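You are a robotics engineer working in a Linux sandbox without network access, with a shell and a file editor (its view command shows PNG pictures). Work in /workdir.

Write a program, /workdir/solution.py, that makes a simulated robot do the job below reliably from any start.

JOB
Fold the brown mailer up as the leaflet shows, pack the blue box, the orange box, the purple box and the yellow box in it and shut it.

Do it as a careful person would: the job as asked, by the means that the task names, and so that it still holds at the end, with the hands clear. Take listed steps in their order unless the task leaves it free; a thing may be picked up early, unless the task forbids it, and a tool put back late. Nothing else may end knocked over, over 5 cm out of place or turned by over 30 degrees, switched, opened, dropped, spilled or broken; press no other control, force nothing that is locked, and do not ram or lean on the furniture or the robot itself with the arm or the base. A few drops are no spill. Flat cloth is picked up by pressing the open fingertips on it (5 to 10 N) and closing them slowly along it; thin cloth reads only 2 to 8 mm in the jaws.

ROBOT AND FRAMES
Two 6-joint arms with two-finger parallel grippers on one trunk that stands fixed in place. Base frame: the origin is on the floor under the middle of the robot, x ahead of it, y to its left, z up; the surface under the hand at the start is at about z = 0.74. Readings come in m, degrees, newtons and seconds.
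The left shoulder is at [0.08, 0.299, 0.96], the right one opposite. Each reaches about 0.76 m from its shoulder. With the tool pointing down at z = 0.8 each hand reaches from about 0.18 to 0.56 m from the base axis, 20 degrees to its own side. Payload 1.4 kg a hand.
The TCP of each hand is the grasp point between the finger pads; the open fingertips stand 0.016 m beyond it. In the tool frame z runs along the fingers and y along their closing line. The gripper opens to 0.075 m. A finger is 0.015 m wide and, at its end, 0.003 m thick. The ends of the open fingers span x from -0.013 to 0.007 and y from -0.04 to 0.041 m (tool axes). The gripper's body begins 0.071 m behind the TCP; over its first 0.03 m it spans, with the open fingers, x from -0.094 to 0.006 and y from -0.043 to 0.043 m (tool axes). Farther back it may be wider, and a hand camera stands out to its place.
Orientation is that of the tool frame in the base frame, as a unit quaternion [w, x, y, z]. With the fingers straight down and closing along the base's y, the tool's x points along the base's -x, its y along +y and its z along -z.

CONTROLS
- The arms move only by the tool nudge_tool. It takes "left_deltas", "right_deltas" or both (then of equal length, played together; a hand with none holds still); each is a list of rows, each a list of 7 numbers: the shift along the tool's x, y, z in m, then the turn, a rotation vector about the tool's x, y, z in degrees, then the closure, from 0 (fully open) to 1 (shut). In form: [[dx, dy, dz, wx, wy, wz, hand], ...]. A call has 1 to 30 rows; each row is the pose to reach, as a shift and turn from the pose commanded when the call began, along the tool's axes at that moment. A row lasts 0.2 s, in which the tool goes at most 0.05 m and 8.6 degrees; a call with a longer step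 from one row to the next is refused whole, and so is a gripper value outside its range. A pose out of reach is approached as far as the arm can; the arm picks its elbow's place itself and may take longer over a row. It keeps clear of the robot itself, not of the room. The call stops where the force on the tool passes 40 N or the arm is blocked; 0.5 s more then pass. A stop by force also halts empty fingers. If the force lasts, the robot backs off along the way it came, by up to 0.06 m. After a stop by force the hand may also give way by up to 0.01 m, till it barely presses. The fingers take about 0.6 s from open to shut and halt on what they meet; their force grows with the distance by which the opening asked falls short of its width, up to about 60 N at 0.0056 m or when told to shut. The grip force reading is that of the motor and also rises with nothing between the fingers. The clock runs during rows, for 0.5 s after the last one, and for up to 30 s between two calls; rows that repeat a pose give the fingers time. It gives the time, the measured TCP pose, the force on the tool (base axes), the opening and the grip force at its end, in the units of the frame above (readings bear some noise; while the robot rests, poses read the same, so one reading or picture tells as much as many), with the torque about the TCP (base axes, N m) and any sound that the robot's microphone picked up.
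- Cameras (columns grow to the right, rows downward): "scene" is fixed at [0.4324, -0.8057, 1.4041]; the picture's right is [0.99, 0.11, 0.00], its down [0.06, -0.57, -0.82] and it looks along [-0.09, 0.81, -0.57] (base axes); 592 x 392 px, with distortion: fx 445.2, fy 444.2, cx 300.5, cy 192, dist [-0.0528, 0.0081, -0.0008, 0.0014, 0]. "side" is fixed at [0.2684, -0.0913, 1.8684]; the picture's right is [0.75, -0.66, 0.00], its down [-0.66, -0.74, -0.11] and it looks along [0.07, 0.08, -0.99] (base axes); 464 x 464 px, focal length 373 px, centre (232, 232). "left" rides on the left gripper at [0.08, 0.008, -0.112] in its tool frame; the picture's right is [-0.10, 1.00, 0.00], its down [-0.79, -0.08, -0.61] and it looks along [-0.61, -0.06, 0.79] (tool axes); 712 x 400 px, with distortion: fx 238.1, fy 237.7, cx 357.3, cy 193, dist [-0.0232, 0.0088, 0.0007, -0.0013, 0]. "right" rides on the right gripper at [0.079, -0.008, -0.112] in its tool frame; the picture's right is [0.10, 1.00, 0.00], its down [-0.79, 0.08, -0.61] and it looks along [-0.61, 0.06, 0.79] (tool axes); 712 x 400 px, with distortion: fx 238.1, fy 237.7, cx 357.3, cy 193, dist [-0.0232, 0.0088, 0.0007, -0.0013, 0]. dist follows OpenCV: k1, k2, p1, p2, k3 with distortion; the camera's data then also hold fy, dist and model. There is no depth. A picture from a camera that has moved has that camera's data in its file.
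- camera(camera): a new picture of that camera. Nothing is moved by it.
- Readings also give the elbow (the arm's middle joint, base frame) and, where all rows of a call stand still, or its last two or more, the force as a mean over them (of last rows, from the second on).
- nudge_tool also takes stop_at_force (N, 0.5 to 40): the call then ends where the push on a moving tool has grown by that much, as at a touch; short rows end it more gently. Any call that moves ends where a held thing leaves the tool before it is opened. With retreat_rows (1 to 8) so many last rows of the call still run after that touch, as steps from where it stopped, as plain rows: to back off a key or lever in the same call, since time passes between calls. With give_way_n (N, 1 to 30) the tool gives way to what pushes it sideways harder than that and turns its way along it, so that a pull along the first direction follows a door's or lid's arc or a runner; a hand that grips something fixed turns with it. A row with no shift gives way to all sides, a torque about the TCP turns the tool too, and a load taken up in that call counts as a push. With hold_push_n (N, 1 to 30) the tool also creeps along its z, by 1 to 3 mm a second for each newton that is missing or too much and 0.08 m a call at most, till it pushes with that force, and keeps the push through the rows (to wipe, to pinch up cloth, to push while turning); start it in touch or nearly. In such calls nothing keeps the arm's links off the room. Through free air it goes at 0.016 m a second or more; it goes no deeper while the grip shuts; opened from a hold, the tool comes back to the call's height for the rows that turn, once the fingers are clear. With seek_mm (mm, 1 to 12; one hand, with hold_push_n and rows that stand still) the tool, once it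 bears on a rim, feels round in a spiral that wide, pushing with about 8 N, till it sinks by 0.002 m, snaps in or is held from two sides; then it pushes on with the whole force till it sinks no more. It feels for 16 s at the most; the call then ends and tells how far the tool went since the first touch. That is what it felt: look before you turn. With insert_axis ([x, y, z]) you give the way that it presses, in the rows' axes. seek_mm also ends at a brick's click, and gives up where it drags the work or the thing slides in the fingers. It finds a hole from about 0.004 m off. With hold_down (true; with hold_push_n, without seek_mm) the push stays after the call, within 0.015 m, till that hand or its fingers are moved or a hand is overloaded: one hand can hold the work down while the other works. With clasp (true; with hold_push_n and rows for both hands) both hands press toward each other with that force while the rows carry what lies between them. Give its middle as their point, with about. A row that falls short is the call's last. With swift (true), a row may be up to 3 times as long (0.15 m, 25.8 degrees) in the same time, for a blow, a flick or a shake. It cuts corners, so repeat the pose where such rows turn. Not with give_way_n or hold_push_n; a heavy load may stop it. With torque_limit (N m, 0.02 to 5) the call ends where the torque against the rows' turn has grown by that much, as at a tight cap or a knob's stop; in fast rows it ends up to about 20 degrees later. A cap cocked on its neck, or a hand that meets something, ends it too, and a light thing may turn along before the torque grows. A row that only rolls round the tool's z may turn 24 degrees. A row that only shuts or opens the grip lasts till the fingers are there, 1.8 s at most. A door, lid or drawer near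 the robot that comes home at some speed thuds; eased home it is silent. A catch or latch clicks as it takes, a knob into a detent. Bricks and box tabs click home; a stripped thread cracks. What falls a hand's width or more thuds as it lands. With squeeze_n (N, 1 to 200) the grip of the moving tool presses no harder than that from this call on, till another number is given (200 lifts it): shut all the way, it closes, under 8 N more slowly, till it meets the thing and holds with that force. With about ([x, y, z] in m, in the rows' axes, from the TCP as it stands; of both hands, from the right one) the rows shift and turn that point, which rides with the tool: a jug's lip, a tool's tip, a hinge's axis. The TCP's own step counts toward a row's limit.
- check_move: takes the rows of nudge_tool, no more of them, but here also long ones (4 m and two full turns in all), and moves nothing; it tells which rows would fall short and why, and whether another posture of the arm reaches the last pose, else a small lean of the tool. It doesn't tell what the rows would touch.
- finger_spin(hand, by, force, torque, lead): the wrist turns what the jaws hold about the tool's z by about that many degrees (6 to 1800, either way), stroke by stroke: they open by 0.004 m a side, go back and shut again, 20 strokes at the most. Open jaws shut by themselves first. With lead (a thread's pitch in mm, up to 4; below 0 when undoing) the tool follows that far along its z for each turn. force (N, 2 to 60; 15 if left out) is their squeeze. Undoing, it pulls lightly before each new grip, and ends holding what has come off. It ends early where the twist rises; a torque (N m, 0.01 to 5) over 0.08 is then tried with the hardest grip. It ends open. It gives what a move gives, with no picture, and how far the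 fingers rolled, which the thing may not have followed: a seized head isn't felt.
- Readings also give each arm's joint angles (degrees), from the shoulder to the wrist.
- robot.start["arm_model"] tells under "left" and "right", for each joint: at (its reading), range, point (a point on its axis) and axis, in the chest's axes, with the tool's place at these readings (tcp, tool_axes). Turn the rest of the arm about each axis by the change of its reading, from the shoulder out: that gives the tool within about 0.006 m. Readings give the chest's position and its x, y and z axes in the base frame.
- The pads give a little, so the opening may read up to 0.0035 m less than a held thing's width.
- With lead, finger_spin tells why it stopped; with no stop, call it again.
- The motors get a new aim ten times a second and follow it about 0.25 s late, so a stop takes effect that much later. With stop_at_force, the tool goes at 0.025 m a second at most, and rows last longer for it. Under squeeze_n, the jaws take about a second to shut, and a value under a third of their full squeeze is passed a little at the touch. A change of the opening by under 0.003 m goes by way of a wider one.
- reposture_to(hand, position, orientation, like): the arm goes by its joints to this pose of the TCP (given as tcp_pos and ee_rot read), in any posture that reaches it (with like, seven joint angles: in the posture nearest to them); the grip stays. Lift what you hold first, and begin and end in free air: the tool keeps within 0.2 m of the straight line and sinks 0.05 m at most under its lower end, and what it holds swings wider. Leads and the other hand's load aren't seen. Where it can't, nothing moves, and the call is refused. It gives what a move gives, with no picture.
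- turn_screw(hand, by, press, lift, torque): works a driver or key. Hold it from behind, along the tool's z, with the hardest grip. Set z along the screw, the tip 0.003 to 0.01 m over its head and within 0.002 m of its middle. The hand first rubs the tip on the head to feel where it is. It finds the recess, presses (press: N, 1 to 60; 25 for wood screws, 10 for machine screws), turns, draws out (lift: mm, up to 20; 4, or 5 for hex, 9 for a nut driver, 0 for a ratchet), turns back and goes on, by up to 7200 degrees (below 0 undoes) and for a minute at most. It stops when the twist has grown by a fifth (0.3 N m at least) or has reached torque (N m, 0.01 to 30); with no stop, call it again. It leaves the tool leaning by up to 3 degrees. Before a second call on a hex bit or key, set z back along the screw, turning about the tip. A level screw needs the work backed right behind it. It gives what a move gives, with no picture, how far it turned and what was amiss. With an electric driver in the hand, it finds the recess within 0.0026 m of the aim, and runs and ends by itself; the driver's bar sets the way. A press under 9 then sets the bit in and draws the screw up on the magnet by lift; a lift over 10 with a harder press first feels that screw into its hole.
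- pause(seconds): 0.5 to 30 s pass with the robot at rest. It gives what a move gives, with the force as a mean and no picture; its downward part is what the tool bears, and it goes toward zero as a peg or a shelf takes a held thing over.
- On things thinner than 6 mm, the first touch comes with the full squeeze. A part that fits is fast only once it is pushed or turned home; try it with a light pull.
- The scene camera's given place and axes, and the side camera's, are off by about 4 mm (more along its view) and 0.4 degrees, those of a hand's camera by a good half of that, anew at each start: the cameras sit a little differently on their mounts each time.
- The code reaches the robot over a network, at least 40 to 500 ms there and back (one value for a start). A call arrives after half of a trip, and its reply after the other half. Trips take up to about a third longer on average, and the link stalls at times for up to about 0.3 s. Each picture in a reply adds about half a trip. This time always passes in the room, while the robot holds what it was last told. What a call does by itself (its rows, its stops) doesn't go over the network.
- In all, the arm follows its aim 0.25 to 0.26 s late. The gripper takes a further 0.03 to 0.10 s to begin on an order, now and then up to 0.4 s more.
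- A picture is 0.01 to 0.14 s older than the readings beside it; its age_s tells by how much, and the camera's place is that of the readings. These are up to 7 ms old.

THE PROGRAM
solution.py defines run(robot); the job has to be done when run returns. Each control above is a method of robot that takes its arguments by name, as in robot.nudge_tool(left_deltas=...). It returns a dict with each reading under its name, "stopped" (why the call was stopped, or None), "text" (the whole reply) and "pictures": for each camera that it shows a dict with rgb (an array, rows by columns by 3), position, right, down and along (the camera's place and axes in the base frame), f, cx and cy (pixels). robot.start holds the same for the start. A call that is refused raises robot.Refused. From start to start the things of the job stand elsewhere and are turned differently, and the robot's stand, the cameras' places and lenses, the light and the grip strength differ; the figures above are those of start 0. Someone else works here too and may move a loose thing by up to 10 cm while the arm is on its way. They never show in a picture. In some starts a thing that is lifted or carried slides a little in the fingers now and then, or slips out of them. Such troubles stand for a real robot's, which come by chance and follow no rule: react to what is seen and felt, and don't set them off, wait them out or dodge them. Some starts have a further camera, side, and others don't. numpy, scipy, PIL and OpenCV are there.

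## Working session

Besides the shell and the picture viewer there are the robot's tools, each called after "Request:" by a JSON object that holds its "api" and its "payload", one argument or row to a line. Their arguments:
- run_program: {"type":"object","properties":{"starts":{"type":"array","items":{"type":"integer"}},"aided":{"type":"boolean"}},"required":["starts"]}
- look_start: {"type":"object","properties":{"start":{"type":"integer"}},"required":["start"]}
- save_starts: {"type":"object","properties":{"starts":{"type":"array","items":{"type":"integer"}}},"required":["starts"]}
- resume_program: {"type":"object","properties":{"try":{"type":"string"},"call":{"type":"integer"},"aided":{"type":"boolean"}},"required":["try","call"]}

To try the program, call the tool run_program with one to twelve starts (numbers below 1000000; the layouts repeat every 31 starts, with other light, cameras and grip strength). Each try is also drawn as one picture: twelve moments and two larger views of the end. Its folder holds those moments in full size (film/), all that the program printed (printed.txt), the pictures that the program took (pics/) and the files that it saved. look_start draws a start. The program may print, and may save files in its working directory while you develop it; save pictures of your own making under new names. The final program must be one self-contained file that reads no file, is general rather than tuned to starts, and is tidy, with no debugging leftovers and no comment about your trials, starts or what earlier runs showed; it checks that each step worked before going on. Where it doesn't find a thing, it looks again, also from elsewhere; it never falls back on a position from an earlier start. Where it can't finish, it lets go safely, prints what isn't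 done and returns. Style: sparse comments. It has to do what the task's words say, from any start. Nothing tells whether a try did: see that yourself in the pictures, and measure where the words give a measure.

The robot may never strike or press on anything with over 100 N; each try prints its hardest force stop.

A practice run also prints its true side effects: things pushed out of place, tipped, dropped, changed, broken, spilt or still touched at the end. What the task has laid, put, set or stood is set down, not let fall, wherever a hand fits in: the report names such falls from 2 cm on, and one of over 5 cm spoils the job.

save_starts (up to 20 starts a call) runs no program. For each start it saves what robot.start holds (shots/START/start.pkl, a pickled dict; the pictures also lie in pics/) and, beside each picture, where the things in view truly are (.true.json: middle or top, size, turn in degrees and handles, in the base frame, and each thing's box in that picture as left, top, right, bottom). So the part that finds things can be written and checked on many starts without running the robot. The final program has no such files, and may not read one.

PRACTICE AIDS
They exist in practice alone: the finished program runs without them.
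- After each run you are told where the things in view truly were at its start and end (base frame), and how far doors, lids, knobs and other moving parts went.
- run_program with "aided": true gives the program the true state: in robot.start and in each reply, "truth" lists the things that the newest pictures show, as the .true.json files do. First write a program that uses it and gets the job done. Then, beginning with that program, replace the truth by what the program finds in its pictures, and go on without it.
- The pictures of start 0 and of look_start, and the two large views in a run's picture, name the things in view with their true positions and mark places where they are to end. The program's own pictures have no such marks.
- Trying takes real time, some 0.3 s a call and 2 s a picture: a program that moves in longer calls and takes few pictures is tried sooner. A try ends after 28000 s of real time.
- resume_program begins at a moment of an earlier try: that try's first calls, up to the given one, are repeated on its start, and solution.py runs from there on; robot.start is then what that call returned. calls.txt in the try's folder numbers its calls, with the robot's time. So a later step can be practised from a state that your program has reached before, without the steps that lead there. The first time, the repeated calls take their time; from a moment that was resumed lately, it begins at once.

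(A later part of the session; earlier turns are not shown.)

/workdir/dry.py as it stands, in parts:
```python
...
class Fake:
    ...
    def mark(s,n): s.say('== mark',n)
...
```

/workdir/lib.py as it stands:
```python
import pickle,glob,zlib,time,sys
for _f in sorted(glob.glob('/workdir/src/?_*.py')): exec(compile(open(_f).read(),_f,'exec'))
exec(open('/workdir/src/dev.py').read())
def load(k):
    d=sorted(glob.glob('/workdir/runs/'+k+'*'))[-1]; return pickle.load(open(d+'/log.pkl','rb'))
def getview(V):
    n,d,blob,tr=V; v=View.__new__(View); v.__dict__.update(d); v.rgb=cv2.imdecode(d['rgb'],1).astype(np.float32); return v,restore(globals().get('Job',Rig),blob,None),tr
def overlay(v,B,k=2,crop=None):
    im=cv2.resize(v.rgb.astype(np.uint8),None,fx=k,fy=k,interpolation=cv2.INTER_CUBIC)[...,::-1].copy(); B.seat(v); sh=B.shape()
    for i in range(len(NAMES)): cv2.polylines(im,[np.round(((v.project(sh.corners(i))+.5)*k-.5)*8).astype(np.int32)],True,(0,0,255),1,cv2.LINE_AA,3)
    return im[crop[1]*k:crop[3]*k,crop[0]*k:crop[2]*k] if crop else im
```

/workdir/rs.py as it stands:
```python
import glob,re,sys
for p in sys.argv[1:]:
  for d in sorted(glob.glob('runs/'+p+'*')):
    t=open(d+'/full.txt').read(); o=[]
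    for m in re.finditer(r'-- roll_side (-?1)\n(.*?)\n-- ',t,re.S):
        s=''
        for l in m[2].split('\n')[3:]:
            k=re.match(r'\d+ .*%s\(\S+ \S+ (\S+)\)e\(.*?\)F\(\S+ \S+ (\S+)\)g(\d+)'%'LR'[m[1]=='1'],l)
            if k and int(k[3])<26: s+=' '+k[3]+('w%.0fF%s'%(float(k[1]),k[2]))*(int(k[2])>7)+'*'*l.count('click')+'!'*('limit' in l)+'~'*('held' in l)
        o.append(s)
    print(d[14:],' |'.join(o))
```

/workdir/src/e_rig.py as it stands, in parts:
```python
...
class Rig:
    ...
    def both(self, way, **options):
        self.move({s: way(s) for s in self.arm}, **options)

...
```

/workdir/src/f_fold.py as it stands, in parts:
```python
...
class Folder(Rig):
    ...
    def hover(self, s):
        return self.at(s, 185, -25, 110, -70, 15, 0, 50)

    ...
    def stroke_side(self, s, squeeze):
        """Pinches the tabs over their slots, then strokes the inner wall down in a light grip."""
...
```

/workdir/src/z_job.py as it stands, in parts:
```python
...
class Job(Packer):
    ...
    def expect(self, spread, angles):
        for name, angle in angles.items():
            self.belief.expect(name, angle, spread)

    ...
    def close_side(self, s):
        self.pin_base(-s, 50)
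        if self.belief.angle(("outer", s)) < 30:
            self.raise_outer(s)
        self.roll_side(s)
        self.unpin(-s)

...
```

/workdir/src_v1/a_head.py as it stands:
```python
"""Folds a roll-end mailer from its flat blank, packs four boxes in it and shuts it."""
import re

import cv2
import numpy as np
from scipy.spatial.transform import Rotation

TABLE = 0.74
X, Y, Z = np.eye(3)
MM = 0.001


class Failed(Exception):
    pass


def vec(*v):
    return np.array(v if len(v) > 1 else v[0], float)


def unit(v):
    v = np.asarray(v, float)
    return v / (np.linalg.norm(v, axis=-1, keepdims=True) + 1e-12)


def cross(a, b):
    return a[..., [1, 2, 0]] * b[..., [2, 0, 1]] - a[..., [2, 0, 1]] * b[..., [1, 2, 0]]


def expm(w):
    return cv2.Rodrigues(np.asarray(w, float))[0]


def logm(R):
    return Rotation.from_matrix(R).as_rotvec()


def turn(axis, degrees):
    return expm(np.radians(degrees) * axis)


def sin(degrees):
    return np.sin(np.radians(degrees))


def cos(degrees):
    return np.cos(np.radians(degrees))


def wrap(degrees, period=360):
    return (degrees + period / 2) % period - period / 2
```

```bash
cd /workdir && ./all 22 190 102_start85; cat exp/j3.py; cat src/dev.py
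```

```text
### runs/102_start85
36 survey M(5 2 -1) 
109 drag M(49 -73 0) 
137 raise_inner 1 M(3 2 -1) ri3 rt47 |146#33 0.96 
168 raise_inner -1 M(6 1 -1) lt50 |177#37 0.96 
185 break_walls M(4 1 -1) B14 F33 lt55 rt56 |194#41 0.91 lt-6 li+8
201 lift_lid M(5 3 -2) B31 |210#45 0.83 lt-5 li+7
223 fold_back M(4 2 -1) B82 lbe-44 rbe-44 rt48 |232#49 0.83 lt-5 li+7
237 carry 0 M(3 4 0) rt56 |246#53 0.90 lt-5 li+7
256 fold_front M(4 4 -2) F78 |265#57 0.91 lt-5 li+7
275 fold_front M(4 4 -1) F70 |284#61 0.89 li+6
294 fold_front M(4 5 -1) |303#65 0.86 li+6
313 fold_front M(4 4 -1) |322#69 0.87 li+6
EXC Failed('a crease does not stay folded') [('body', 1995), ('raise_walls', 1712), ('insist', 1687)]
13:15:56
STOP=''
STAGES=['survey','make_room','square_blank','make_handles','raise_walls','fold_ears','roll_sides','fold_lid','pack','shut','withdraw']
def body(r):
    instrument('survey','drag','rake','raise_inner','observe','break_walls','lift_lid','fold_back','carry','fold_front','tuck_ears','square_walls','raise_outer','roll_side','press_side','fold_wing','fold_flap','lower_lid','tuck_flap','press_lid','seat_lid')
    def hook(n,post):
        f=getattr(Job,n)
        def g(self,*a):
            res=f(self,*a); print(D.n,n,post(res,*a),file=D.keep,flush=True); return res
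        setattr(Job,n,g)
    def tb(name): return vec(D.T[name+' box']['centre'])
    def inh(res,s,name,g):
        P=r.arm[s].pose(); return '%s seen %s %.0f guess %s true %s'%(name,res[0]*1000,res[1],g*[1000,1000,1],(tb(name)-P.p)@P.R*1000) if D.T else ''
    def low(res,s,name,*a):
        if not D.T: return res
        M=D.T['brown mailer']; return '%s %s yaw %.0f'%(res,(tb(name)-vec(M['centre']))@turn(Z,M['yaw'])*1000,wrap(D.T[name+' box']['yaw']-M['yaw'],180))
    hook('lower_in',low); hook('let_go',lambda res:str(sys.exc_info()[1])[:70]); hook('search',lambda res,n:n)
    for n in STAGES[getattr(r,'stage',0):]:
        D.out=D.full; getattr(r,n)(); D.out=D.keep; r.stage=STAGES.index(n)+1; D.mark(n)
        if n==STOP: break
import sys, pickle, time, base64, traceback, zlib
np.set_printoptions(precision=1, suppress=True, linewidth=220)
SHORT = {'front wall':'F','back wall':'B','lid':'L','tuck flap':'T'}
for _s in ('left','right'):
    for _a,_b in (('front ear','fe'),('back ear','be'),('outer wall','o'),('wall top','t'),('inner wall','i'),('lid wing','w')): SHORT[_s+' '+_a]=_s[0]+_b
KNOWN=('time_s','tcp_pos','ee_rot','contact_force','wrist_torque','finger_gap','finger_force','joint angles','elbow','chest','joints allow')
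FING={}; BIAS=vec(.0025,-.0018,0)
class Dev:
    def __init__(s, robot):
        s.r=robot; s.start=robot.start; s.Refused=robot.Refused; s.n=0; s.log=[]; s.marks={}; s.rig=None; s.out=open('dev.txt','w'); s.truth=robot.start.get('truth',[]); s.views=[]; s.t0=time.time(); s.T={}; s.m0=99; s.A0={}; s.keep=s.out
        s.take(robot.start)
    def take(s,r):
        s.truth=r.get('truth',[])
        for t in s.truth: s.T[t['name']]=t
        s.A={SHORT[t['name'][13:]]:t['now'] for t in s.truth if 'now' in t}
        M=s.T.get('brown mailer')
        if M and M['tilt']<4:
            ev=turn(Z,M['yaw'])[:,1]
            for t in s.truth:
                k=SHORT.get(t['name'][13:],'')
                if k[1:] in('fe','be','w'):
                    a=vec(t['axis'])*(1 if k[0]=='l' else -1); g=np.degrees(np.arctan2(a[2],a@ev))
                    s.A.setdefault({'fe':'F','be':'B','w':'BL'}[k[1:]],((-g if k[1]=='f' else g)+60)%360-60)
    def say(s,*a): print(' '.join(map(str,a)).replace('-0 ','0 ').replace('-0)','0)'),file=s.out,flush=True)
    def tr(s):
        ch={k:v for k,v in sorted(s.A.items()) if abs(v-s.A0.get(k,0))>1.5}; s.A0.update(ch); o=' '.join('%s%.0f'%kv for kv in ch.items())
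        for t in s.truth:
            if t['name']=='brown mailer' and s.rig is not None:
                m=np.r_[s.rig.local(vec(t["centre"])+BIAS),wrap(t['yaw']-np.degrees(s.rig.belief['pose'][2]))]
                if abs(m-getattr(s,'m0',99)).max()>1.6: s.m0=m; o='M(%.0f %.0f %.0f y%.0f)%s '%(*m,' tilt%s'%t['tilt'] if t.get('tilt') else '')+o
        return o
    def __getattr__(s,name):
        f=getattr(s.r,name)
        def call(**kw):
            r=f(**kw); s.n+=1; s.take(r); known()
            s.log.append((s.n,name,kw,{k:v for k,v in r.items() if k!='pictures'},{k:(a.sent,a.aim) for k,a in s.rig.arm.items()},s.rig.belief.x.copy()))
            if name=='nudge_tool':
                o='%d'%s.n
                for k,a in s.rig.arm.items():
                    a.read(r)
                    if a.name+'_deltas' in kw:
                        P=a.pose(); k2=FING.get(k,0)*-k; g=s.rig.local(a.goal.p+k2*a.goal.R[:,1]*a.goal.gap/2*MM); p=s.rig.local(P.p+k2*P.R[:,1]*P.gap/2*MM); F=s.rig.local(a.force*MM)-s.rig.local(0*X)
                        o+=' %s(%.0f %.0f %.1f)e(%.0f %.0f %.0f)F(%.0f %.0f %.0f)g%.0f'%(a.name[0].upper(),*p,*(p-g),*F,a.gap)
                o+=''.join(' MISS%.0f'%(a.miss*1000) for a in s.rig.arm.values() if a.name+'_deltas' in kw and a.miss>.002)
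                ex=[l for l in r['text'].split('\n') if not any(k in l.split(':')[0] for k in KNOWN+('mean force',))]
                s.say(o,s.tr(),*ex)
            return r
        return call
    def mark(s,name):
        s.marks[name]=(s.n,dump(s.rig)); s.say('== mark',name,s.n,'real %.0f'%(time.time()-s.t0))
def plain(o):
    if isinstance(o,(Belief,Chain,Arm,Pose)): return ('@'+type(o).__name__,plain({k:v for k,v in o.__dict__.items() if not(isinstance(o,Arm) and k in('belief','chain'))}))
    if isinstance(o,dict): return {k:plain(v) for k,v in o.items()}
    return o
def unplain(o):
    if isinstance(o,tuple) and o and isinstance(o[0],str) and o[0][0]=='@':
        c=globals()[o[0][1:]]; x=c.__new__(c); x.__dict__.update(unplain(o[1])); return x
    if isinstance(o,dict): return {k:unplain(v) for k,v in o.items()}
    return o
def dump(rig): return zlib.compress(pickle.dumps(plain({k:v for k,v in rig.__dict__.items() if k not in('robot','heard')})))
def restore(cls,blob,robot):
    rig=cls.__new__(cls); rig.__dict__.update(unplain(pickle.loads(zlib.decompress(blob)))); rig.robot=robot; rig.heard=''
    for a in rig.arm.values(): a.belief=rig.belief; a.chain=rig.belief.chains[a.name]
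    return rig
def nm(n): return {'front':'F','back':'B','lid':'L','flap':'T'}.get(n,n) if isinstance(n,str) else 'lr'[n[1]>0]+''.join(w[0] for w in n[0].split())
def est(B): return ' '.join('%s%.0f'%(nm(n),B.angle(n)) for n in NAMES if abs(B.angle(n))>1)
_view=Rig.view
def view(self,name):
    v=_view(self,name); d=dict(v.__dict__); d['rgb']=cv2.imencode('.png',v.rgb.clip(0,255).astype(np.uint8))[1]
    D.views.append((D.n,d,dump(self),D.truth)); D.say('   pic#%d'%(len(D.views)-1),v.name,D.tr()); return v
Rig.view=view
_at=Rig.at
def at(self,s,u,v,w,camera,lean=0,tilt=0,gap=0,finger=0,push=(0,0,0)):
    FING[s]=finger; return _at(self,s,u,v,w,camera,lean,tilt,gap,finger,push)
Rig.at=at
_fit=Job.fit
def fit(self,*a):
    self.agreement=_fit(self,*a); return self.agreement
Job.fit=fit
def dev_run(robot,cls,body,state=None):
    global D
    D=Dev(robot)
    if state:
        D.n,D.rig=min([(n,restore(cls,b,D)) for n,b in pickle.loads(base64.b64decode(state))],key=lambda t:sum(abs(a.q-np.radians(robot.start[a.name+'_joint angles'])[a.chain.used]).sum() for a in t[1].arm.values()))
    else: D.rig=cls(D)
    try: body(D.rig)
    except Exception as e: D.out=D.keep; D.say('EXC',repr(e),[(f.name,f.lineno) for f in traceback.extract_tb(e.__traceback__)][1:])
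    D.mark('end'); pickle.dump((D.log,D.marks,D.views),open('log.pkl','wb'))
KN={}
def known():
    for k,v in D.A.items(): KN[k]=v
def instrument(*names):
    def wrapm(n):
        f=getattr(Job,n)
        def g(self,*a,**k):
            out=D.out; D.out=D.full; print('--',n,*a,file=D.full)
            try: res=f(self,*a,**k)
            finally:
                D.out=D.keep; ch={k:v for k,v in sorted(KN.items()) if abs(v-LASTA.get(k,0))>2 and k!='BL'}; LASTA.update(ch)
                if n!='observe': D.say(D.n,n,*[x*1000 if isinstance(x,np.ndarray) else '%.0f'%x if isinstance(x,float) else x for x in a if not isinstance(x,dict)],merr(self) if n!='park' else '',*['clicks %d'%self.heard.count('click')]*(n in('roll_side','press_side')),' '.join('%s%.0f'%kv for kv in ch.items()))
            if n=='observe': D.say('  |%d#%d %.2f'%(D.n,len(D.views)-1,self.agreement),' '.join('%s%+.0f'%(nm(p),self.belief.angle(p)-KN.get(nm(p),0)) for p in NAMES[1:] if abs(self.belief.angle(p)-KN.get(nm(p),0))>5)); D.marks[str(D.n)]=(D.n,dump(self))
            D.out=out; return res
        setattr(Job,n,g)
    D.full=open('full.txt','a'); globals()['LASTA']={}
    for n in names: wrapm(n)
def merr(r):
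    t=D.T.get('brown mailer')
    return 'M(%.0f %.0f %.0f)'%(*r.local(vec(t['centre']))[:2],wrap(t['yaw']-np.degrees(r.belief['pose'][2]))) if t else ''
def berr(r):
    return ' '.join('%s(%.0f %.0f %.0f)'%(k[0],*(b[:2]-D.T[k+' box']['centre'][:2])*1000,wrap(b[2]-D.T[k+' box']['yaw'],180)) for k,b in r.boxes.items() if k+' box' in D.T)
Arm.unsure=True
```

```bash
cd /workdir && ./fl 102_start85 246 313 190 | grep -v pic | awk '($1>=247&&$1<=256)||($1>=266&&$1<=275)||($1>=285&&$1<=294)'; echo; for s in 84 83; do grep -A12 -- '-- fold_front' runs/102_start$s/full.txt | cut -c1-170; done
```

```text
247 R(64 7 12.8)e(-2 -1 -1)F(-1 1 2)g0 
248 R(66 8 6.4)e(0 0 0)F(-1 2 11)g0 
249 R(67 7 6.8)e(1 -1 1)F(0 1 21)g0 
250 L(-63 -117 24.4)e(-1 0 0)F(1 0 2)g45 
251 L(-62 -35 36.4)e(0 -3 0)F(0 -8 2)g46 F126
252 L(-61 -26 36.6)e(1 3 1)F(2 0 3)g12 F136 lfe-3 rfe-3
253 L(-64 -35 27.2)e(-2 -19 9)F(0 -7 30)g16 lfe0 rfe-0
255 L(-63 -70 91.2)e(-1 0 -1)F(0 2 -2)g45 F78
256 R(65 8 84.8)e(-1 0 -1)F(0 0 -2)g0 
266 R(66 9 17.0)e(0 1 3)F(0 -1 1)g0 
267 R(66 8 7.2)e(0 0 1)F(0 3 11)g0 
268 R(67 6 6.7)e(1 -2 1)F(1 2 22)g0 
269 L(-61 -85 41.3)e(1 -1 1)F(-1 -3 2)g45 
270 L(-60 4 45.0)e(2 35 8)F(-1 -1 1)g45 F82
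271 L(-66 -4 32.3)e(-4 25 -3)F(1 2 -1)g11 F78
272 L(-81 -6 6.4)e(-19 10 -12)F(1 -5 19)g12 
274 L(-63 -70 89.8)e(-1 0 -2)F(-1 0 -2)g45 F70
275 R(66 6 82.4)e(0 -2 -4)F(0 -1 -2)g0 
285 R(66 8 16.1)e(0 0 2)F(1 -1 2)g0 
286 R(66 7 6.6)e(0 -1 1)F(0 2 10)g0 
287 R(67 7 7.2)e(1 -1 1)F(0 0 23)g0 
288 L(-60 -88 36.3)e(2 -1 1)F(0 -1 2)g45 
289 L(-63 4 43.4)e(-1 35 6)F(-2 -5 0)g45 F78
290 L(-67 -3 31.6)e(-5 25 -4)F(1 3 0)g11 
291 L(-81 -5 6.4)e(-19 12 -11)F(1 -4 19)g12 
293 L(-62 -72 90.6)e(0 -2 -1)F(-1 0 -1)g45 F70
294 R(65 8 85.6)e(-1 0 0)F(1 0 -3)g0 

-- fold_front
265 R(66 9 17.3)e(0 1 3)F(1 1 1)g0 M(-4 -3 1 y0) 
266 R(66 8 5.9)e(0 0 0)F(0 0 11)g0 
267 R(66 7 5.9)e(0 -1 0)F(0 1 19)g0 
268 L(-62 -119 23.7)e(0 -2 -1)F(0 0 3)g45 
269 L(-61 -31 35.5)e(1 1 -1)F(-2 -9 1)g45 F128
270 L(-59 -21 36.6)e(3 8 1)F(-1 -1 2)g11 M(-4 -1 1 y0) F136 lfe-4 rfe-4
271 L(-56 -9 22.0)e(6 8 4)F(0 -9 26)g13 F162 lfe-79 rfe-79
273 L(-62 -71 89.6)e(0 -1 -2)F(0 1 -2)g44 F97 lfe-45 rfe-45
274 R(65 7 83.1)e(-1 -1 -3)F(0 0 -3)g0 
-- observe front ('front ear', 1) ('front ear', -1)
275 L(-160 -12 164.7)e(0 -2 0)F(0 -5 -1)g74 R(160 -11 165.0)e(0 -1 0)F(0 -4 -1)g75 
   pic#59 left 
-- fold_front
247 R(66 7 15.0)e(0 -1 1)F(0 0 2)g0 
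248 R(66 7 7.1)e(0 -1 1)F(0 2 11)g0 
249 R(66 5 7.3)e(0 -3 1)F(0 2 21)g0 
250 L(-62 -119 24.1)e(0 -2 -1)F(0 0 0)g45 
251 L(-61 -30 36.1)e(1 1 -1)F(-2 -9 1)g46 F127
252 L(-60 -22 36.6)e(2 7 1)F(0 1 2)g12 F135 lfe-2 lo0 rfe-2
253 L(-59 -12 20.2)e(3 5 2)F(0 -7 22)g13 F161 lfe-78 rfe-78
255 L(-62 -71 90.5)e(0 -1 -1)F(-1 0 -2)g45 F97 lfe-45 rfe-45
256 R(65 7 83.7)e(-1 -1 -2)F(0 -2 -2)g0 
-- observe front ('front ear', 1) ('front ear', -1)
257 L(-160 -10 165.3)e(0 0 0)F(0 -5 -1)g73 R(161 -11 164.5)e(1 -1 0)F(0 -4 -1)g75 
   pic#54 left 
```

```bash
cd /workdir && for d in runs/09[6-9]* runs/10[12]*; do echo -n "$d: "; grep ' fold_front' $d/dev.txt | sed 's/fold_front//' | tr '\n' ';' | cut -c1-170; echo; done 2>/dev/null; cat src/b_chain.py src/a_head.py
```

```text
runs/096_start0: 232  M(-2 11 -3) F76;248  M(-1 5 -1) F147 lfe-32 rfe-32;268  M(0 5 0) F97 lbe-42 lfe-45 rfe-45;

runs/096_start1: 233  M(-1 0 -2) F95 lfe-42 rfe-42;

runs/096_start2: 230  M(-3 2 -2) F96 lfe-45 rfe-45;

runs/096_start3: 262  M(-3 -4 -1) F96 lfe-45 rfe-45;

runs/096_start5: 230  M(1 4 -1) F96 lfe-44 rfe-44;

runs/096_start6: 230  M(-2 11 -3) F96 lfe-43 rfe-43;

runs/096_start8: 218  M(-5 17 -4) F83;237  M(-5 11 -1) F97 lfe-45 rfe-45;

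runs/096_start9: 230  M(1 4 -2) F96 lfe-44 rfe-44;

runs/097_start1: 
runs/098_start10: 274  M(2 2 -1) F97 lfe-45 rfe-45;

runs/098_start11: 297  M(-2 7 -1) F96 lfe-45 rfe-45;

runs/098_start12: 242  M(2 1 -1) F97 lfe-45 rfe-45;

runs/098_start13: 217  M(2 4 -1) F97 lfe-45 rfe-45;

runs/098_start15: 242  M(1 2 0) F97 lfe-45 rfe-45;

runs/098_start17: 217  M(-1 3 -1) F97 lfe-45 rfe-45;

runs/098_start18: 242  M(-1 11 0) F97 lfe-45 rfe-45;

runs/098_start19: 246  M(-2 2 0) F97 lfe-45 rfe-45;

runs/098_start21: 249  M(4 -1 -1) F97 lfe-45 rfe-45;

runs/098_start22: 250  M(-5 -4 0) F97 lfe-45 rfe-45;

runs/098_start24: 230  M(3 -1 -1) F97 lfe-45 rfe-45;

runs/098_start25: 233  M(-2 -3 0) F97 lfe-45 rfe-45;

runs/099_start26: 265  M(-1 3 -1) F97 lfe-45 rfe-45;

runs/099_start27: 296  M(-4 1 0) F97 lfe-45 rfe-45;

runs/099_start29: 
runs/099_start35: 
runs/099_start38: 262  M(4 3 -2) F96 lfe-45 rfe-45;

runs/099_start42: 233  M(-3 5 -1) F97 lfe-45 rfe-45;

runs/099_start45: 225  M(1 2 -1) F97 lfe-45 rfe-45;

runs/099_start47: 230  M(-3 -1 0) F97 lfe-45 rfe-45;

runs/099_start51: 230  M(4 9 -1) F96 lfe-45 rfe-45;

runs/099_start54: 246  M(3 3 -1) F96 lfe-45 rfe-45;

runs/099_start59: 290  M(0 0 -1) F97 lfe-45 rfe-45;

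runs/099_start61: 278  M(3 3 0) F96 lfe-45 rfe-45;

runs/101_start64: 369  M(-2 -2 -2) F96 lfe-45 lo5 rfe-45;

runs/101_start69: 290  M(2 4 -1) F97 lfe-45 rfe-45;

runs/101_start71: 256  M(2 2 -1) F97 lfe-45 rfe-45;

runs/101_start72: 270  M(2 3 -1) F97 lfe-45 rfe-45;

runs/101_start73: 259  M(-2 5 -1) F96 lfe-45 rfe-45;

runs/101_start74: 256  M(1 2 -1) F97 lfe-45 rfe-45;

runs/101_start75: 238  M(3 3 -1) F130;274  M(3 2 -1) ;293  M(3 2 0) ;312  M(3 1 0) ;

runs/101_start76: 242  M(-1 5 -1) F97 lfe-45 rfe-45;

runs/102_start64: 256  M(-2 0 0) F97 lfe-45 rfe-45;

runs/102_start74: 270  M(2 1 -1) F97 lfe-45 rfe-45;

runs/102_start75: 259  M(4 3 -1) F96 lfe-45 rfe-45;

runs/102_start77: 287  M(0 4 -1) F97 lfe-45 rfe-45;

runs/102_start78: 256  M(-1 1 0) F97 lfe-45 rfe-45;

runs/102_start79: 242  M(-1 3 -1) F97 lfe-45 rfe-45;

runs/102_start80: 287  M(-1 11 0) F96 lfe-45 rfe-45;

runs/102_start81: 277  M(-2 3 -1) F97 lfe-45 rfe-45;

runs/102_start82: 277  M(2 9 -1) F96 lfe-45 rfe-45;

runs/102_start83: 256  M(3 0 -1) F96 lfe-45 rfe-45;

runs/102_start84: 274  M(-6 -4 -1) F97 lfe-45 rfe-45;

runs/102_start85: 256  M(4 4 -2) F78;275  M(4 4 -1) F70;294  M(4 5 -1) ;313  M(4 4 -1) ;

# ---------------------------------------------------------------- arm model

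TIP = vec(0, 0, 0.016)
SAG = np.radians([0, 0.07, 0.05, 0.41, 0.55, 0])    # gear flex per N m
PLAY = np.radians([0.18, 0, 0, 0, 0.08, 0.08])     # backlash that gravity doesn't take up
DRAG = np.radians([0.25, 0.55, 0.55, 0.45, 0.42, 0.43])    # lag from friction
STIFFNESS = vec(80, 80, 80, 10, 10, 10)
USUAL_LOAD = vec(0, 9, 5, 0.7, 0, 0)


class Chain:
    """Kinematics of one arm up to the middle of its fingertips."""

    def __init__(self, model, chest, chest_axes):
        C = vec(chest_axes).T
        self.used = [i for i, a in enumerate(model["axis"]) if np.linalg.norm(a) > 0.5]
        self.axis = unit(vec(model["axis"])[self.used] @ C.T)
        self.point = vec(model["point"])[self.used] @ C.T + chest
        self.at = np.radians(model["at"])[self.used]
        self.low, self.high = np.radians(model["range"])[self.used].T
        self.R = Rotation.from_matrix(C @ vec(model["tool_axes"]).T).as_matrix()
        self.tip = C @ vec(model["tcp"]) + chest + self.R @ TIP

    def fk(self, q):
        R, t = np.eye(3), np.zeros(3)
        axes, points = np.empty((6, 3)), np.empty((6, 3))
        for i, angle in enumerate(q - self.at):
            axes[i], points[i] = R @ self.axis[i], R @ self.point[i] + t
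            R = R @ expm(self.axis[i] * angle)
            t = points[i] - R @ self.point[i]
        return R @ self.tip + t, R @ self.R, axes, points

    def ik(self, p, R, q, low=None, high=None):
        low, high = (self.low, self.high) if low is None else (low, high)
        q = np.clip(q, low, high)
        for _ in range(40):
            p0, R0, axes, points = self.fk(q)
            miss = np.r_[p - p0, 0.05 * logm(R @ R0.T)]
            J = np.r_[cross(axes, p0 - points).T, 0.05 * axes.T]
            for _ in range(2):
                step = np.linalg.solve(J.T @ J + 1e-6 * np.eye(6), J.T @ miss)
                J[:, ((q <= low) & (step < 0)) | ((q >= high) & (step > 0))] = 0
            size = abs(step).max()
            if size < 1e-4:
                break
            q = np.clip(q + step * min(1, 0.3 / size), low, high)
        return q, np.linalg.norm(miss)

    def yielding(self, q, push):
        p, _, axes, points = self.fk(q)
        return (cross(axes, p - points) @ push[:3] + axes @ push[3:]) * (1 / STIFFNESS + SAG)

    def load(self, q):
        p, R, axes, at = self.fk(q)
        mass = vec(0, 1.4, 1.0, 0.45, 0.4, 0.7)
        where = vec(at[0], (at[1] + at[2]) / 2, (at[2] + at[3]) / 2, at[4], at[5],
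                    p + R @ vec(-0.044, 0, -0.106))
        moment = vec([mass[j:] @ (where[j:] - at[j]) for j in range(6)])
        return 9.8 * (cross(moment, -Z) * axes).sum(1) - USUAL_LOAD


"""Folds a roll-end mailer from its flat blank, packs four boxes in it and shuts it."""
import re
from contextlib import suppress
from functools import partial

import cv2
import numpy as np
from scipy.ndimage import map_coordinates
from scipy.optimize import minimize
from scipy.spatial.distance import cdist
from scipy.spatial.transform import Rotation

TABLE = 0.74
X, Y, Z = np.eye(3)
MM = 0.001


class Failed(Exception):
    pass


def vec(*v):
    return np.array(v if len(v) > 1 else v[0], float)


def unit(v):
    v = np.asarray(v, float)
    return v / (np.linalg.norm(v, axis=-1, keepdims=True) + 1e-12)


def cross(a, b):
    return a[..., [1, 2, 0]] * b[..., [2, 0, 1]] - a[..., [2, 0, 1]] * b[..., [1, 2, 0]]


def expm(w):
    return cv2.Rodrigues(np.asarray(w, float))[0]


def logm(R):
    return Rotation.from_matrix(R).as_rotvec()


def turn(axis, degrees):
    return expm(np.radians(degrees) * axis)


def sin(degrees):
    return np.sin(np.radians(degrees))


def cos(degrees):
    return np.cos(np.radians(degrees))


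def wrap(degrees, period=360):
    return (degrees + period / 2) % period - period / 2
```

```bash
cd /workdir && cat build.py ed.py dry.py; ls -t exp | head -5; for f in $(ls -t exp | head -4); do echo "--- $f"; cat exp/$f | head -20; done
```

```text
import sys,glob,pickle,base64
exp=sys.argv[1]
src=''.join(open(f).read() for f in sorted(glob.glob('src/?_*.py')))
if exp=='final':
    open('solution.py','w').write(src.rstrip()+'\n');sys.exit()
state=None
if len(sys.argv)>2:
    ms=[]
    for p,k in zip(sys.argv[2::2],sys.argv[3::2]):
      for d in glob.glob('runs/'+p+('' if 'start' in p else '*')):
        m=pickle.load(open(d+'/log.pkl','rb'))[1].get(k)
        if m: ms.append(m); print(d,'call',m[0])
    state=base64.b64encode(pickle.dumps(ms)).decode()
src+=open('src/dev.py').read()+open('exp/common.py').read()+open(f'exp/{exp}.py').read()+f'\ndef run(robot):\n    dev_run(robot,globals().get("Job",Rig),body,{state!r})\n'
compile(src,'solution.py','exec');open('solution.py','w').write(src)
def sub(f,a,b,n=1):
    p='src/'+f+'.py'; s=open(p).read(); assert s.count(a)==n,(f,a[:60],s.count(a)); open(p,'w').write(s.replace(a,b))
def func(f,name,new):
    import re
    p='src/'+f+'.py'; s=open(p).read(); m=re.search(r'^( *)def %s\(.*\n(?:\1 .*\n|\n(?=\1 ))*'%name,s+'\n'*(not s.endswith('\n')),re.M); assert m,name
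    open(p,'w').write(s[:m.start()]+(new.strip('\n')+'\n' if new else '')+s[m.end()+(not new):])
"""dry.py exp [x y yaw] : kinematic dry run of exp body"""
from lib import *
from scipy.spatial import cKDTree
import io
def cyl(a,b,r,n=10,d=.012):
    a,b=vec(a),vec(b);z=unit(b-a);x=unit(np.cross(z,[.3,.5,.81]));y=np.cross(z,x);t=np.linspace(0,2*np.pi,n,endpoint=False)
    ring=np.outer(np.cos(t),x)+np.outer(np.sin(t),y)
    return np.vstack([a+(b-a)*k+r*ring for k in np.linspace(0,1,int(np.linalg.norm(b-a)/d)+2)]+[a+.5*r*ring,b+.5*r*ring])
def hand_pts(gap,s):
    F=[]
    for d in np.arange(0,78,4.):
        lo=-8-.66*d; th=3+.25*d
        for x in np.linspace(lo,7,int((7-lo)/5)+1):
            for k in(-1,1): F+=[(x,k*gap/2,-d),(x,k*(gap/2+th),-d)]
    Bd=[(x,y,z) for x in np.linspace(-94,6,11) for y in np.linspace(-43,43,9) for z in(-87,-101)]
    o=np.vstack([vec(Bd)*MM,cyl((-.044,0,-.1),(-.044,0,-.21),.03),cyl((-.02,0,-.128),(.088,-s*.008,-.128),.013,6,.008)])
    return vec(F)*MM,o
def arm_pts(ch,q,gap,s):
    p,R,ax,pt=ch.fk(q);F,H=hand_pts(gap,s)
    A=np.vstack([cyl(pt[4]+.01*ax[4],pt[4]-.06*ax[4],.031),cyl(pt[3]-.035*ax[3],pt[3]+.035*ax[3],.033),cyl(pt[3],pt[4]-.03*ax[4],.03),cyl(pt[2],pt[3],.033),cyl(pt[2]-.04*ax[2],pt[2]+.04*ax[2],.04)])
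    return F@R.T+p,H@R.T+p,A,cyl(pt[1],pt[2],.035)
def boxd(P,lo,hi): return np.linalg.norm(np.maximum(0,np.maximum(vec(lo)-P,P-vec(hi))),axis=1).min()
import os; VERB=os.environ.get('F')
CO,_v,_u=np.nonzero(MASKS[:,::3,::3]); CP=np.c_[_u*3-300,_v*3-300,0*_u+1.5]*MM
class Fake:
    Refused=RuntimeError
    def __init__(s,n=16):
        s.start=pickle.load(open(f'shots/{n}/start.pkl','rb')); s.rep=dict(s.start); s.n=0; s.T={}; s.A=__import__('collections').defaultdict(lambda:90); s.frames=[]; s.quiet=False; s.out=s.keep=None; s.marks={}
    def say(s,*a):
        if not s.quiet: print(*a)
    def mark(s,n): s.say('== mark',n)
    def tr(s): return ''
    def pause(s,**k): return dict(s.rep,text="")
    def nudge_tool(s,**kw):
        s.n+=1; r=s.rig; bad=[]; arms={}
        for k,a in r.arm.items():
            rows=kw.get(a.name+'_deltas')
            if rows:
                d=np.diff(np.vstack([np.zeros(7),rows]),axis=0)
                Rs=[np.eye(3)]+[expm(np.radians(w[3:6])) for w in rows]
                if np.linalg.norm(d[:,:3],axis=1).max()>.05 or max(np.linalg.norm(logm(u.T@v)) for u,v in zip(Rs,Rs[1:]))>.15: bad.append('LONGROW')
                m=max(a.trace,key=lambda t:t[1])
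                if m[1]>.001: bad.append('%s MISS %.0f q%s'%(a.name,m[1]*1000,np.degrees(m[0]).round()))
                lim=min(min((t[0]-a.chain.low).min(),(a.chain.high-t[0]).min()) for t in a.trace)
                if lim<.06 and m[1]<=.001: bad.append('%s LIMIT'%a.name)
                ld=np.degrees(a.chain.yielding(a.aim,a.goal.push))
                ld=abs(np.degrees(a.lead(a.goal.push))).max()/(abs(ld).max()+1e-9)
                if 0<ld<.93: bad.append('LEAD%.2f'%ld)
                arms[k]=a.trace; a.trace=[]
                s.rep[a.name+'_joint angles']=np.insert(np.degrees(a.aim),2,0); s.rep[a.name+'_finger_gap']=a.goal.gap*MM
        n=max(map(len,arms.values())); da=dc=dt=9; fr_=0; touch={}; tree=cKDTree(r.belief.shape().place(CO,CP))
        for i in sorted(set(list(range(0,n,3))+[n-1])):
            P={k:arm_pts(a.chain,*( (arms[k][i][0],arms[k][i][2]) if k in arms else (a.sent,a.goal.gap)),k) for k,a in r.arm.items()}
            d_,ix=cKDTree(np.vstack(P[1])).query(np.vstack(P[-1]),distance_upper_bound=.06)
            if d_.min()<da: da=d_.min(); wh='%s%s'%(r.local(np.vstack(P[-1])[d_.argmin()]).round(),r.local(np.vstack(P[1])[ix[d_.argmin()]]).round())
            for k in arms:
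                dc=min(dc,boxd(np.vstack(P[k][:3]),(-.08,-.44,.80),(.168,.44,.85))); P[k]=arm_pts(r.arm[k].chain,arms[k][i][3],arms[k][i][2],k)
                for j,lim in((0,float(VERB or 3)*MM),(1,.012),(2,.015)):
                    d,ix=tree.query(P[k][j],distance_upper_bound=lim)
                    for o in set(CO[ix[d<lim]]):
                        if j or VERB: key='LR'[k>0]+'fha'[j]+':'+nm(NAMES[o]); touch[key]=min(touch.get(key,9),d[d<lim][CO[ix[d<lim]]==o].min())
                A_=np.vstack(P[k][:3]); fr_=max(fr_,(A_[:,0]-(A_[:,2]-TABLE)*.55).max())
                dt=min(dt,np.vstack(P[k][1:3])[:,2].min()-TABLE)
        if da<.05: bad.append('arms %.0f %s'%(da*1000,wh))
        if dc<.035: bad.append('chest %.0f'%(dc*1000))
        if fr_>float(os.environ.get('FAR',9)): bad.append('far %.0f'%(fr_*1000))
        if dt<.015: bad.append('table %.0f'%(dt*1000))
        bad+=['%s %.0f'%(k,v*1000) for k,v in touch.items()]
        s.frames.append((P,r.belief.x.copy()))
        if bad:
            fr=[f for f in traceback.extract_stack() if f.name not in('move','mv','mv2','nudge_tool','go','both','call','track','pin','unpin')][-1]
            s.warn=getattr(s,'warn',0)+1
            if s.warn<400: print(s.n,'%s:%d'%(fr.name,fr.lineno),*bad)
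        s.rep.update(text='',stopped=None); return s.rep
def _rows(self,poses,f=Arm.rows):
    self.trace=[];sv=self.solve
    def solve(pose,seed):
        q,m=sv(pose,seed); self.trace.append((q+self.chain.yielding(q,pose.push),m,pose.gap,q)); return q,m
    self.solve=solve; o=f(self,poses); del self.solve; return o
Arm.rows=_rows
def draw(r,calls,out='v/a.png'):
    from mont import mont
    ims=[]
    for c in calls:
        P,x=r.robot.frames[c-1]; r.belief.x=x; sh=r.belief.shape()
        L=lambda p:(p-vec(*x[:2],TABLE))@expm(Z*x[2])/MM
        for i,j,oy in((0,1,270),(0,2,370),(1,2,370)):
            im=np.full((400,500,3),255,np.uint8); px=lambda p:np.round(L(p)[:,[i,j]]*[1,-1]+[250,oy]).astype(np.int32)
            for k,col in((-1,(200,100,0)),(1,(0,0,200))):
                for u,v in px(np.vstack(P[k])): cv2.circle(im,(int(u),int(v)),1,col,-1)
            for n,o in enumerate(OUTLINE): cv2.polylines(im,[px(sh.place(n,np.c_[o,0*o[:,0]+1.5]*MM))],True,(0,120,0),1,cv2.LINE_AA)
            cv2.putText(im,str(c),(3,14),0,.5,(0,0,0)); ims.append(im)
    mont(ims,3,.8,out)
def make(x=.38,y=0,yaw=-90):
    global D
    D=Fake(); r=D.rig=globals().get('Job',Rig)(D); r.belief.x[:3]=(x,y,np.radians(yaw))
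    r.look=lambda *a,**k:200; r.view=lambda *a:None
    for s,a in r.arm.items():
        a.q=a.solve(r.at(s,170,0,100,-45,20),a.q)[0]; D.rep[a.name+'_joint angles']=np.insert(np.degrees(a.q),2,0); a.adopt()
    return r
if __name__=='__main__':
    for f in('common',sys.argv[1]): exec(compile(open(f'exp/{f}.py').read(),f,'exec'))
    calib=loud=lambda *a:0
    r=make(*map(float,sys.argv[2:5])); body(r); print(D.n,'calls')
    if sys.argv[5:]: draw(r,list(map(int,sys.argv[5:])))
d2.py
j3.py
d1.py
w2.py
w1.py
--- d2.py
def body(r):
    r.expect(1,{'front':90,'back':90,**{(n,s):90 for n in('outer','top','inner','front ear','back ear','wing') for s in(-1,1)}})
    r.both(lambda s:[r.hover(s)]); D.mark('a'); r.carry(.402); r.both(lambda s:[r.hover(s)])
--- j3.py
STOP=''
STAGES=['survey','make_room','square_blank','make_handles','raise_walls','fold_ears','roll_sides','fold_lid','pack','shut','withdraw']
def body(r):
    instrument('survey','drag','rake','raise_inner','observe','break_walls','lift_lid','fold_back','carry','fold_front','tuck_ears','square_walls','raise_outer','roll_side','press_side','fold_wing','fold_flap','lower_lid','tuck_flap','press_lid','seat_lid')
    def hook(n,post):
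        f=getattr(Job,n)
        def g(self,*a):
            res=f(self,*a); print(D.n,n,post(res,*a),file=D.keep,flush=True); return res
        setattr(Job,n,g)
    def tb(name): return vec(D.T[name+' box']['centre'])
    def inh(res,s,name,g):
        P=r.arm[s].pose(); return '%s seen %s %.0f guess %s true %s'%(name,res[0]*1000,res[1],g*[1000,1000,1],(tb(name)-P.p)@P.R*1000) if D.T else ''
    def low(res,s,name,*a):
        if not D.T: return res
        M=D.T['brown mailer']; return '%s %s yaw %.0f'%(res,(tb(name)-vec(M['centre']))@turn(Z,M['yaw'])*1000,wrap(D.T[name+' box']['yaw']-M['yaw'],180))
    hook('lower_in',low); hook('let_go',lambda res:str(sys.exc_info()[1])[:70]); hook('search',lambda res,n:n)
    for n in STAGES[getattr(r,'stage',0):]:
        D.out=D.full; getattr(r,n)(); D.out=D.keep; r.stage=STAGES.index(n)+1; D.mark(n)
        if n==STOP: break
--- d1.py
def body(r):
    def obs(*c,stand=None):
        for st in(r.lookout,stand or r.hover,r.hover): r.both(lambda s:[r.hover(s),st(s)])
        return [r.belief.angle(n) for n in c]
    r.observe=obs; r.packed=lambda n:1; r.fit=r.spot=r.views=lambda *a:[]; r.holds=lambda *a:1; r.in_hand=lambda s,n,g:(vec(g[0],0,g[1]),g[2])
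    r.boxes={'orange':vec(.365,.45,0),'blue':vec(.485,.45,0),'purple':vec(.365,-.45,30),'yellow':vec(.485,-.45,0)}
    for n in ['make_handles','raise_walls','fold_ears','roll_sides','fold_lid','pack','shut']:
        def rs(s): r.heard='click click'; Job.roll_side(r,s)
        r.roll_side=rs; D.warn=0
        getattr(r,n)(); D.mark(n)
--- w2.py
def body(r):
    if not hasattr(D,'log'):
        boxed(r)
    for s in (1,-1):
        r.fold_wing(s); r.belief.expect(('wing',s),90,3)
        r.both(lambda s:[r.hover(s)])
    if hasattr(D,'log'):
        D.mark('w')
        for st in (r.lookout,r.hover,lambda s:r.at(s,95,-45,130,-90,18,6,75),lambda s:r.at(s,130,-10,190,-45,0,0,75)):
            mute(); r.both(lambda s:[r.hover(s),st(s)]); r.views(-1,1); D.out=D.keep
        r.both(lambda s:[r.hover(s)])
```

```bash
cd /workdir && ./fl 102_start83 383 394 260; ./fl 102_start84 369 374 260;  ./fl 102_start84 403 408 260; python3 rs.py 102
```

```text
384 R(141 6 60.2)e(-3 0 -1)F(-3 2 -2)g2 ri3 ro45 rt46
385 R(144 7 109.7)e(1 1 -1)F(0 -2 -2)g50 
386 R(205 5 37.5)e(0 -1 0)F(2 -1 3)g60 ro42
387 R(105 6 31.2)e(1 0 3)F(5 -1 6)g42 rbe90 ri16 ro90 rt99
388 R(106 8 29.5)e(-1 2 6)F(3 -2 3)g28 ri56 the right forearm leant on something, up to 5 N
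389 R(103 8 28.7)e(-3 2 4)F(0 -1 2)g12 rbe92 rfe92 ri106 rt69
390 R(103 8 28.7)e(2 2 5)F(0 0 3)g11 ri108
391 R(103 9 29.3)e(2 3 5)F(1 0 9)g11 
392 R(103 -4 11.0)e(2 -10 -13)F(-2 3 6)g9 rbe90 rfe90 ri101 rt80 heard: click, click
393 R(104 -3 10.7)e(3 -9 0)F(0 -2 4)g9 
394 R(112 4 9.8)e(0 -2 -1)F(-1 2 -1)g28 
369 L(-146 6 109.4)e(-3 0 -2)F(0 0 -2)g50 lo41
370 L(-206 5 37.0)e(-1 -1 -1)F(-1 -1 3)g59 
371 L(-106 5 28.8)e(-2 -1 1)F(-2 0 4)g42 lbe90 lfe90 li32 lo90 lt88
372 L(-107 6 26.5)e(0 0 2)F(-6 -4 4)g28 li58 lt99 the left forearm leant on something, up to 4 N
373 L(-105 9 26.0)e(1 3 1)F(3 2 0)g11 M(-3 -2 1 y-1) li109 lt69
374 L(-103 8 26.3)e(-2 2 2)F(0 0 1)g9 li112
403 R(143 6 109.8)e(0 0 -1)F(-1 0 -3)g50 
404 R(206 4 39.8)e(1 -2 2)F(1 -1 1)g60 ro42
405 R(106 6 29.9)e(2 0 2)F(4 -3 4)g44 rbe90 rfe90 ri15 ro90 rt99
406 R(107 7 28.0)e(0 1 4)F(6 -4 4)g28 ri58 the right forearm leant on something, up to 4 N
407 R(104 8 28.3)e(-2 2 3)F(2 0 2)g14 ri107 rt70 stopped in row 4 (right hand): the held thing left the tool; the commanded pose is now the measured one
408 L(-47 0 11.6)e(3 3 6)F(1 0 4)g30 R(106 9 28.2)e(0 3 3)F(-3 2 0)g11 ri109 stopped in row 8 (right hand): the held thing left the tool; the commanded pose is now the measured one
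64  14~ 11 10** 10 | 10~ 10 9 9w26F9 9w27F14 9w27F16 9w26F19 9 10 10** 10
74  10~ 10** 9 9 | 12 11 9w30F12 9w30F16 9w30F22 9w30F24 9 11 9 9w29F11 9w29F18** 9
75  11 9 9w29F12 9w29F16 9w29F17 9w28F19 9 10 9 10w27F11 10w27F16** 10 | 12 11 11w30F10 11w26F12 9w6F9** 9
77  14~ 13~ 11~ 11 9 9w26F9 9w27F15 9w27F17 9w26F20 9 11 9 9w26F12 9w26F15 9w27F18 9w25F21 9 11 9 9w26F12 9w26F15 9w26F19 9w25F21 9 10 9 9w25F10 9w24F15** 9 | 10~ 11 9 9w29F11 9w29F16 9w29F19 9w28F23** 9
78  14~ 14 16 14~ 10~ 11 10 10w26F12 10w24F15** 10 | 14~ 15~ 11 9 9w25F11 10w24F15** 10
79  11~ 11 9 9w27F8 9w26F13 9w25F17** 9 | 14~ 13~ 14~ 11 9 9w27F11 9w26F16** 9
80  13~ 13 20 11~ 11 9 9w25F9 9w25F13** 9 | 12~ 9 9 10w28F11 10w27F16** 10
81  14~ 11~ 11 9 9w27F12 9w28F16 9w27F20 9w25F23** 9 | 14~ 10** 9 9
82  14~ 12 11 11w27F10 11w24F11 9** 9 | 14~ 12 10 9w27F10 10w25F15** 10
83  13~ 10** 10 10 | 12 11 11w29F9 9** 9
84  11 9 9w27F9 9w27F13 10w26F17** 9 | 14~ 11~ 13~ 14~ 12 10 10w28F12 9w27F19 9w28F20 9w27F24 9 10 10 10w26F11 10w25F15** 10
85 
```

```bash
cd /workdir && cat > exp/d3.py <<'EOF'
def body(r):
    r.expect(1,{'front':90,'back':90,'lid':-5,**{(n,s):90 for n in('front ear','back ear') for s in(-1,1)},**{('top',s):50 for s in (-1,1)}})
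    r.both(lambda s:[r.hover(s)])
    for s in (-1,1):
        D.mark(str(s)); r.heard=''; r.stroke_side=lambda s,q:(Job.stroke_side(r,s,q),setattr(r,'heard','click click'))
        r.close_side(s); r.both(lambda s:[r.hover(s)])
EOF
for x in .39 .402 .417; do echo x $x; python3 dry.py d3 $x 0 -90; done; diff <(sed -n '/def roll_side/,/def press_side/p' src_v2/f_fold.py) /dev/null
```

```text
x .39
== mark -1
4 pin_base:114 chest 35
7 raise_outer:231 arms 47 [-40. -13. 167.][  6. -12. 159.]
12 roll_side:249 arms 34 [-22. -23. 188.][  9. -15. 178.]
13 stroke_side:260 arms 43 [-31. -22. 191.][  9. -15. 178.]
17 stroke_side:267 chest 23
18 stroke_side:267 LEAD0.87 chest 10
19 stroke_side:268 chest 15
== mark 1
26 pin_base:114 chest 35
39 stroke_side:267 chest 23
40 stroke_side:267 LEAD0.87 chest 9
41 stroke_side:268 chest 15
45 calls
x .402
== mark -1
7 raise_outer:231 arms 48 [-40. -13. 167.][  7. -11. 158.]
12 roll_side:249 arms 35 [-23. -22. 188.][  9. -13. 177.]
13 stroke_side:260 arms 44 [-32. -21. 191.][  9. -13. 177.]
17 stroke_side:267 LEAD0.93 chest 34
18 stroke_side:267 LEAD0.85 chest 20
19 stroke_side:268 chest 25
== mark 1
39 stroke_side:267 LEAD0.93 chest 34
40 stroke_side:267 LEAD0.85 chest 20
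41 stroke_side:268 chest 25
45 calls
x .417
== mark -1
4 pin_base:114 LEAD0.92
7 raise_outer:231 arms 49 [-38. -14. 184.][  9. -11. 176.]
12 roll_side:249 arms 37 [-24. -21. 189.][  9. -11. 176.]
13 stroke_side:260 arms 46 [-32. -20. 192.][  9. -11. 176.]
17 stroke_side:267 LEAD0.89
18 stroke_side:267 LEAD0.82 chest 32
== mark 1
26 pin_base:114 LEAD0.92
39 stroke_side:267 LEAD0.89
40 stroke_side:267 LEAD0.82 chest 32
45 calls
1,23d0
<     def roll_side(self, s):
<         """One finger holds the outer wall upright while the other rolls the inner wall over the ears.
< 
<         Then they pinch lightly and stroke the inner wall down till its tabs click into their slots."""
<         def at(u, w, gap=0, tilt=-4, inward=0, down=0):
<             return self.at(s, u, 6, w, -90, np.interp(tilt, [25, 49], [34, 26]), tilt, gap, 1, push=(-inward, 0, -down))
<         self.go(s, at(210, 85, 60, 49), at(205, 38, 60, 49))
<         self.go(s, at(145, 32, 60, 49, 1), at(121, 36, 58, 49, 2), at(104, 42, 52, 32, 2.5, 1), at(104, 28, 44, 20, 2, 3),
<                 step=8)
<         rolled = self.fingertip(s)[2] < 38
<         if rolled:
<             self.go(s, at(104, 25, 26, 0, 1, 1), step=8)
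<         for squeeze in (10, 13, 8) if rolled else ():
<             self.go(s, at(106, 24, 11), step=4, wait=3, squeeze_n=200)
<             self.go(s, at(101, 24), wait=7, squeeze_n=squeeze)
<             self.go(s, at(101, 22, down=squeeze), at(101, 19, down=squeeze + 7), step=1, wait=3)
<             self.go(s, at(101, self.fingertip(s)[2]))
<             if self.heard.count("click") > 1:
<                 break
<         self.go(s, at(112, self.fingertip(s)[2], 28, 0), wait=2, squeeze_n=200)
<         self.go(s, at(112, 85, 28, 0), step=15)
< 
<     def press_side(self, s):
```

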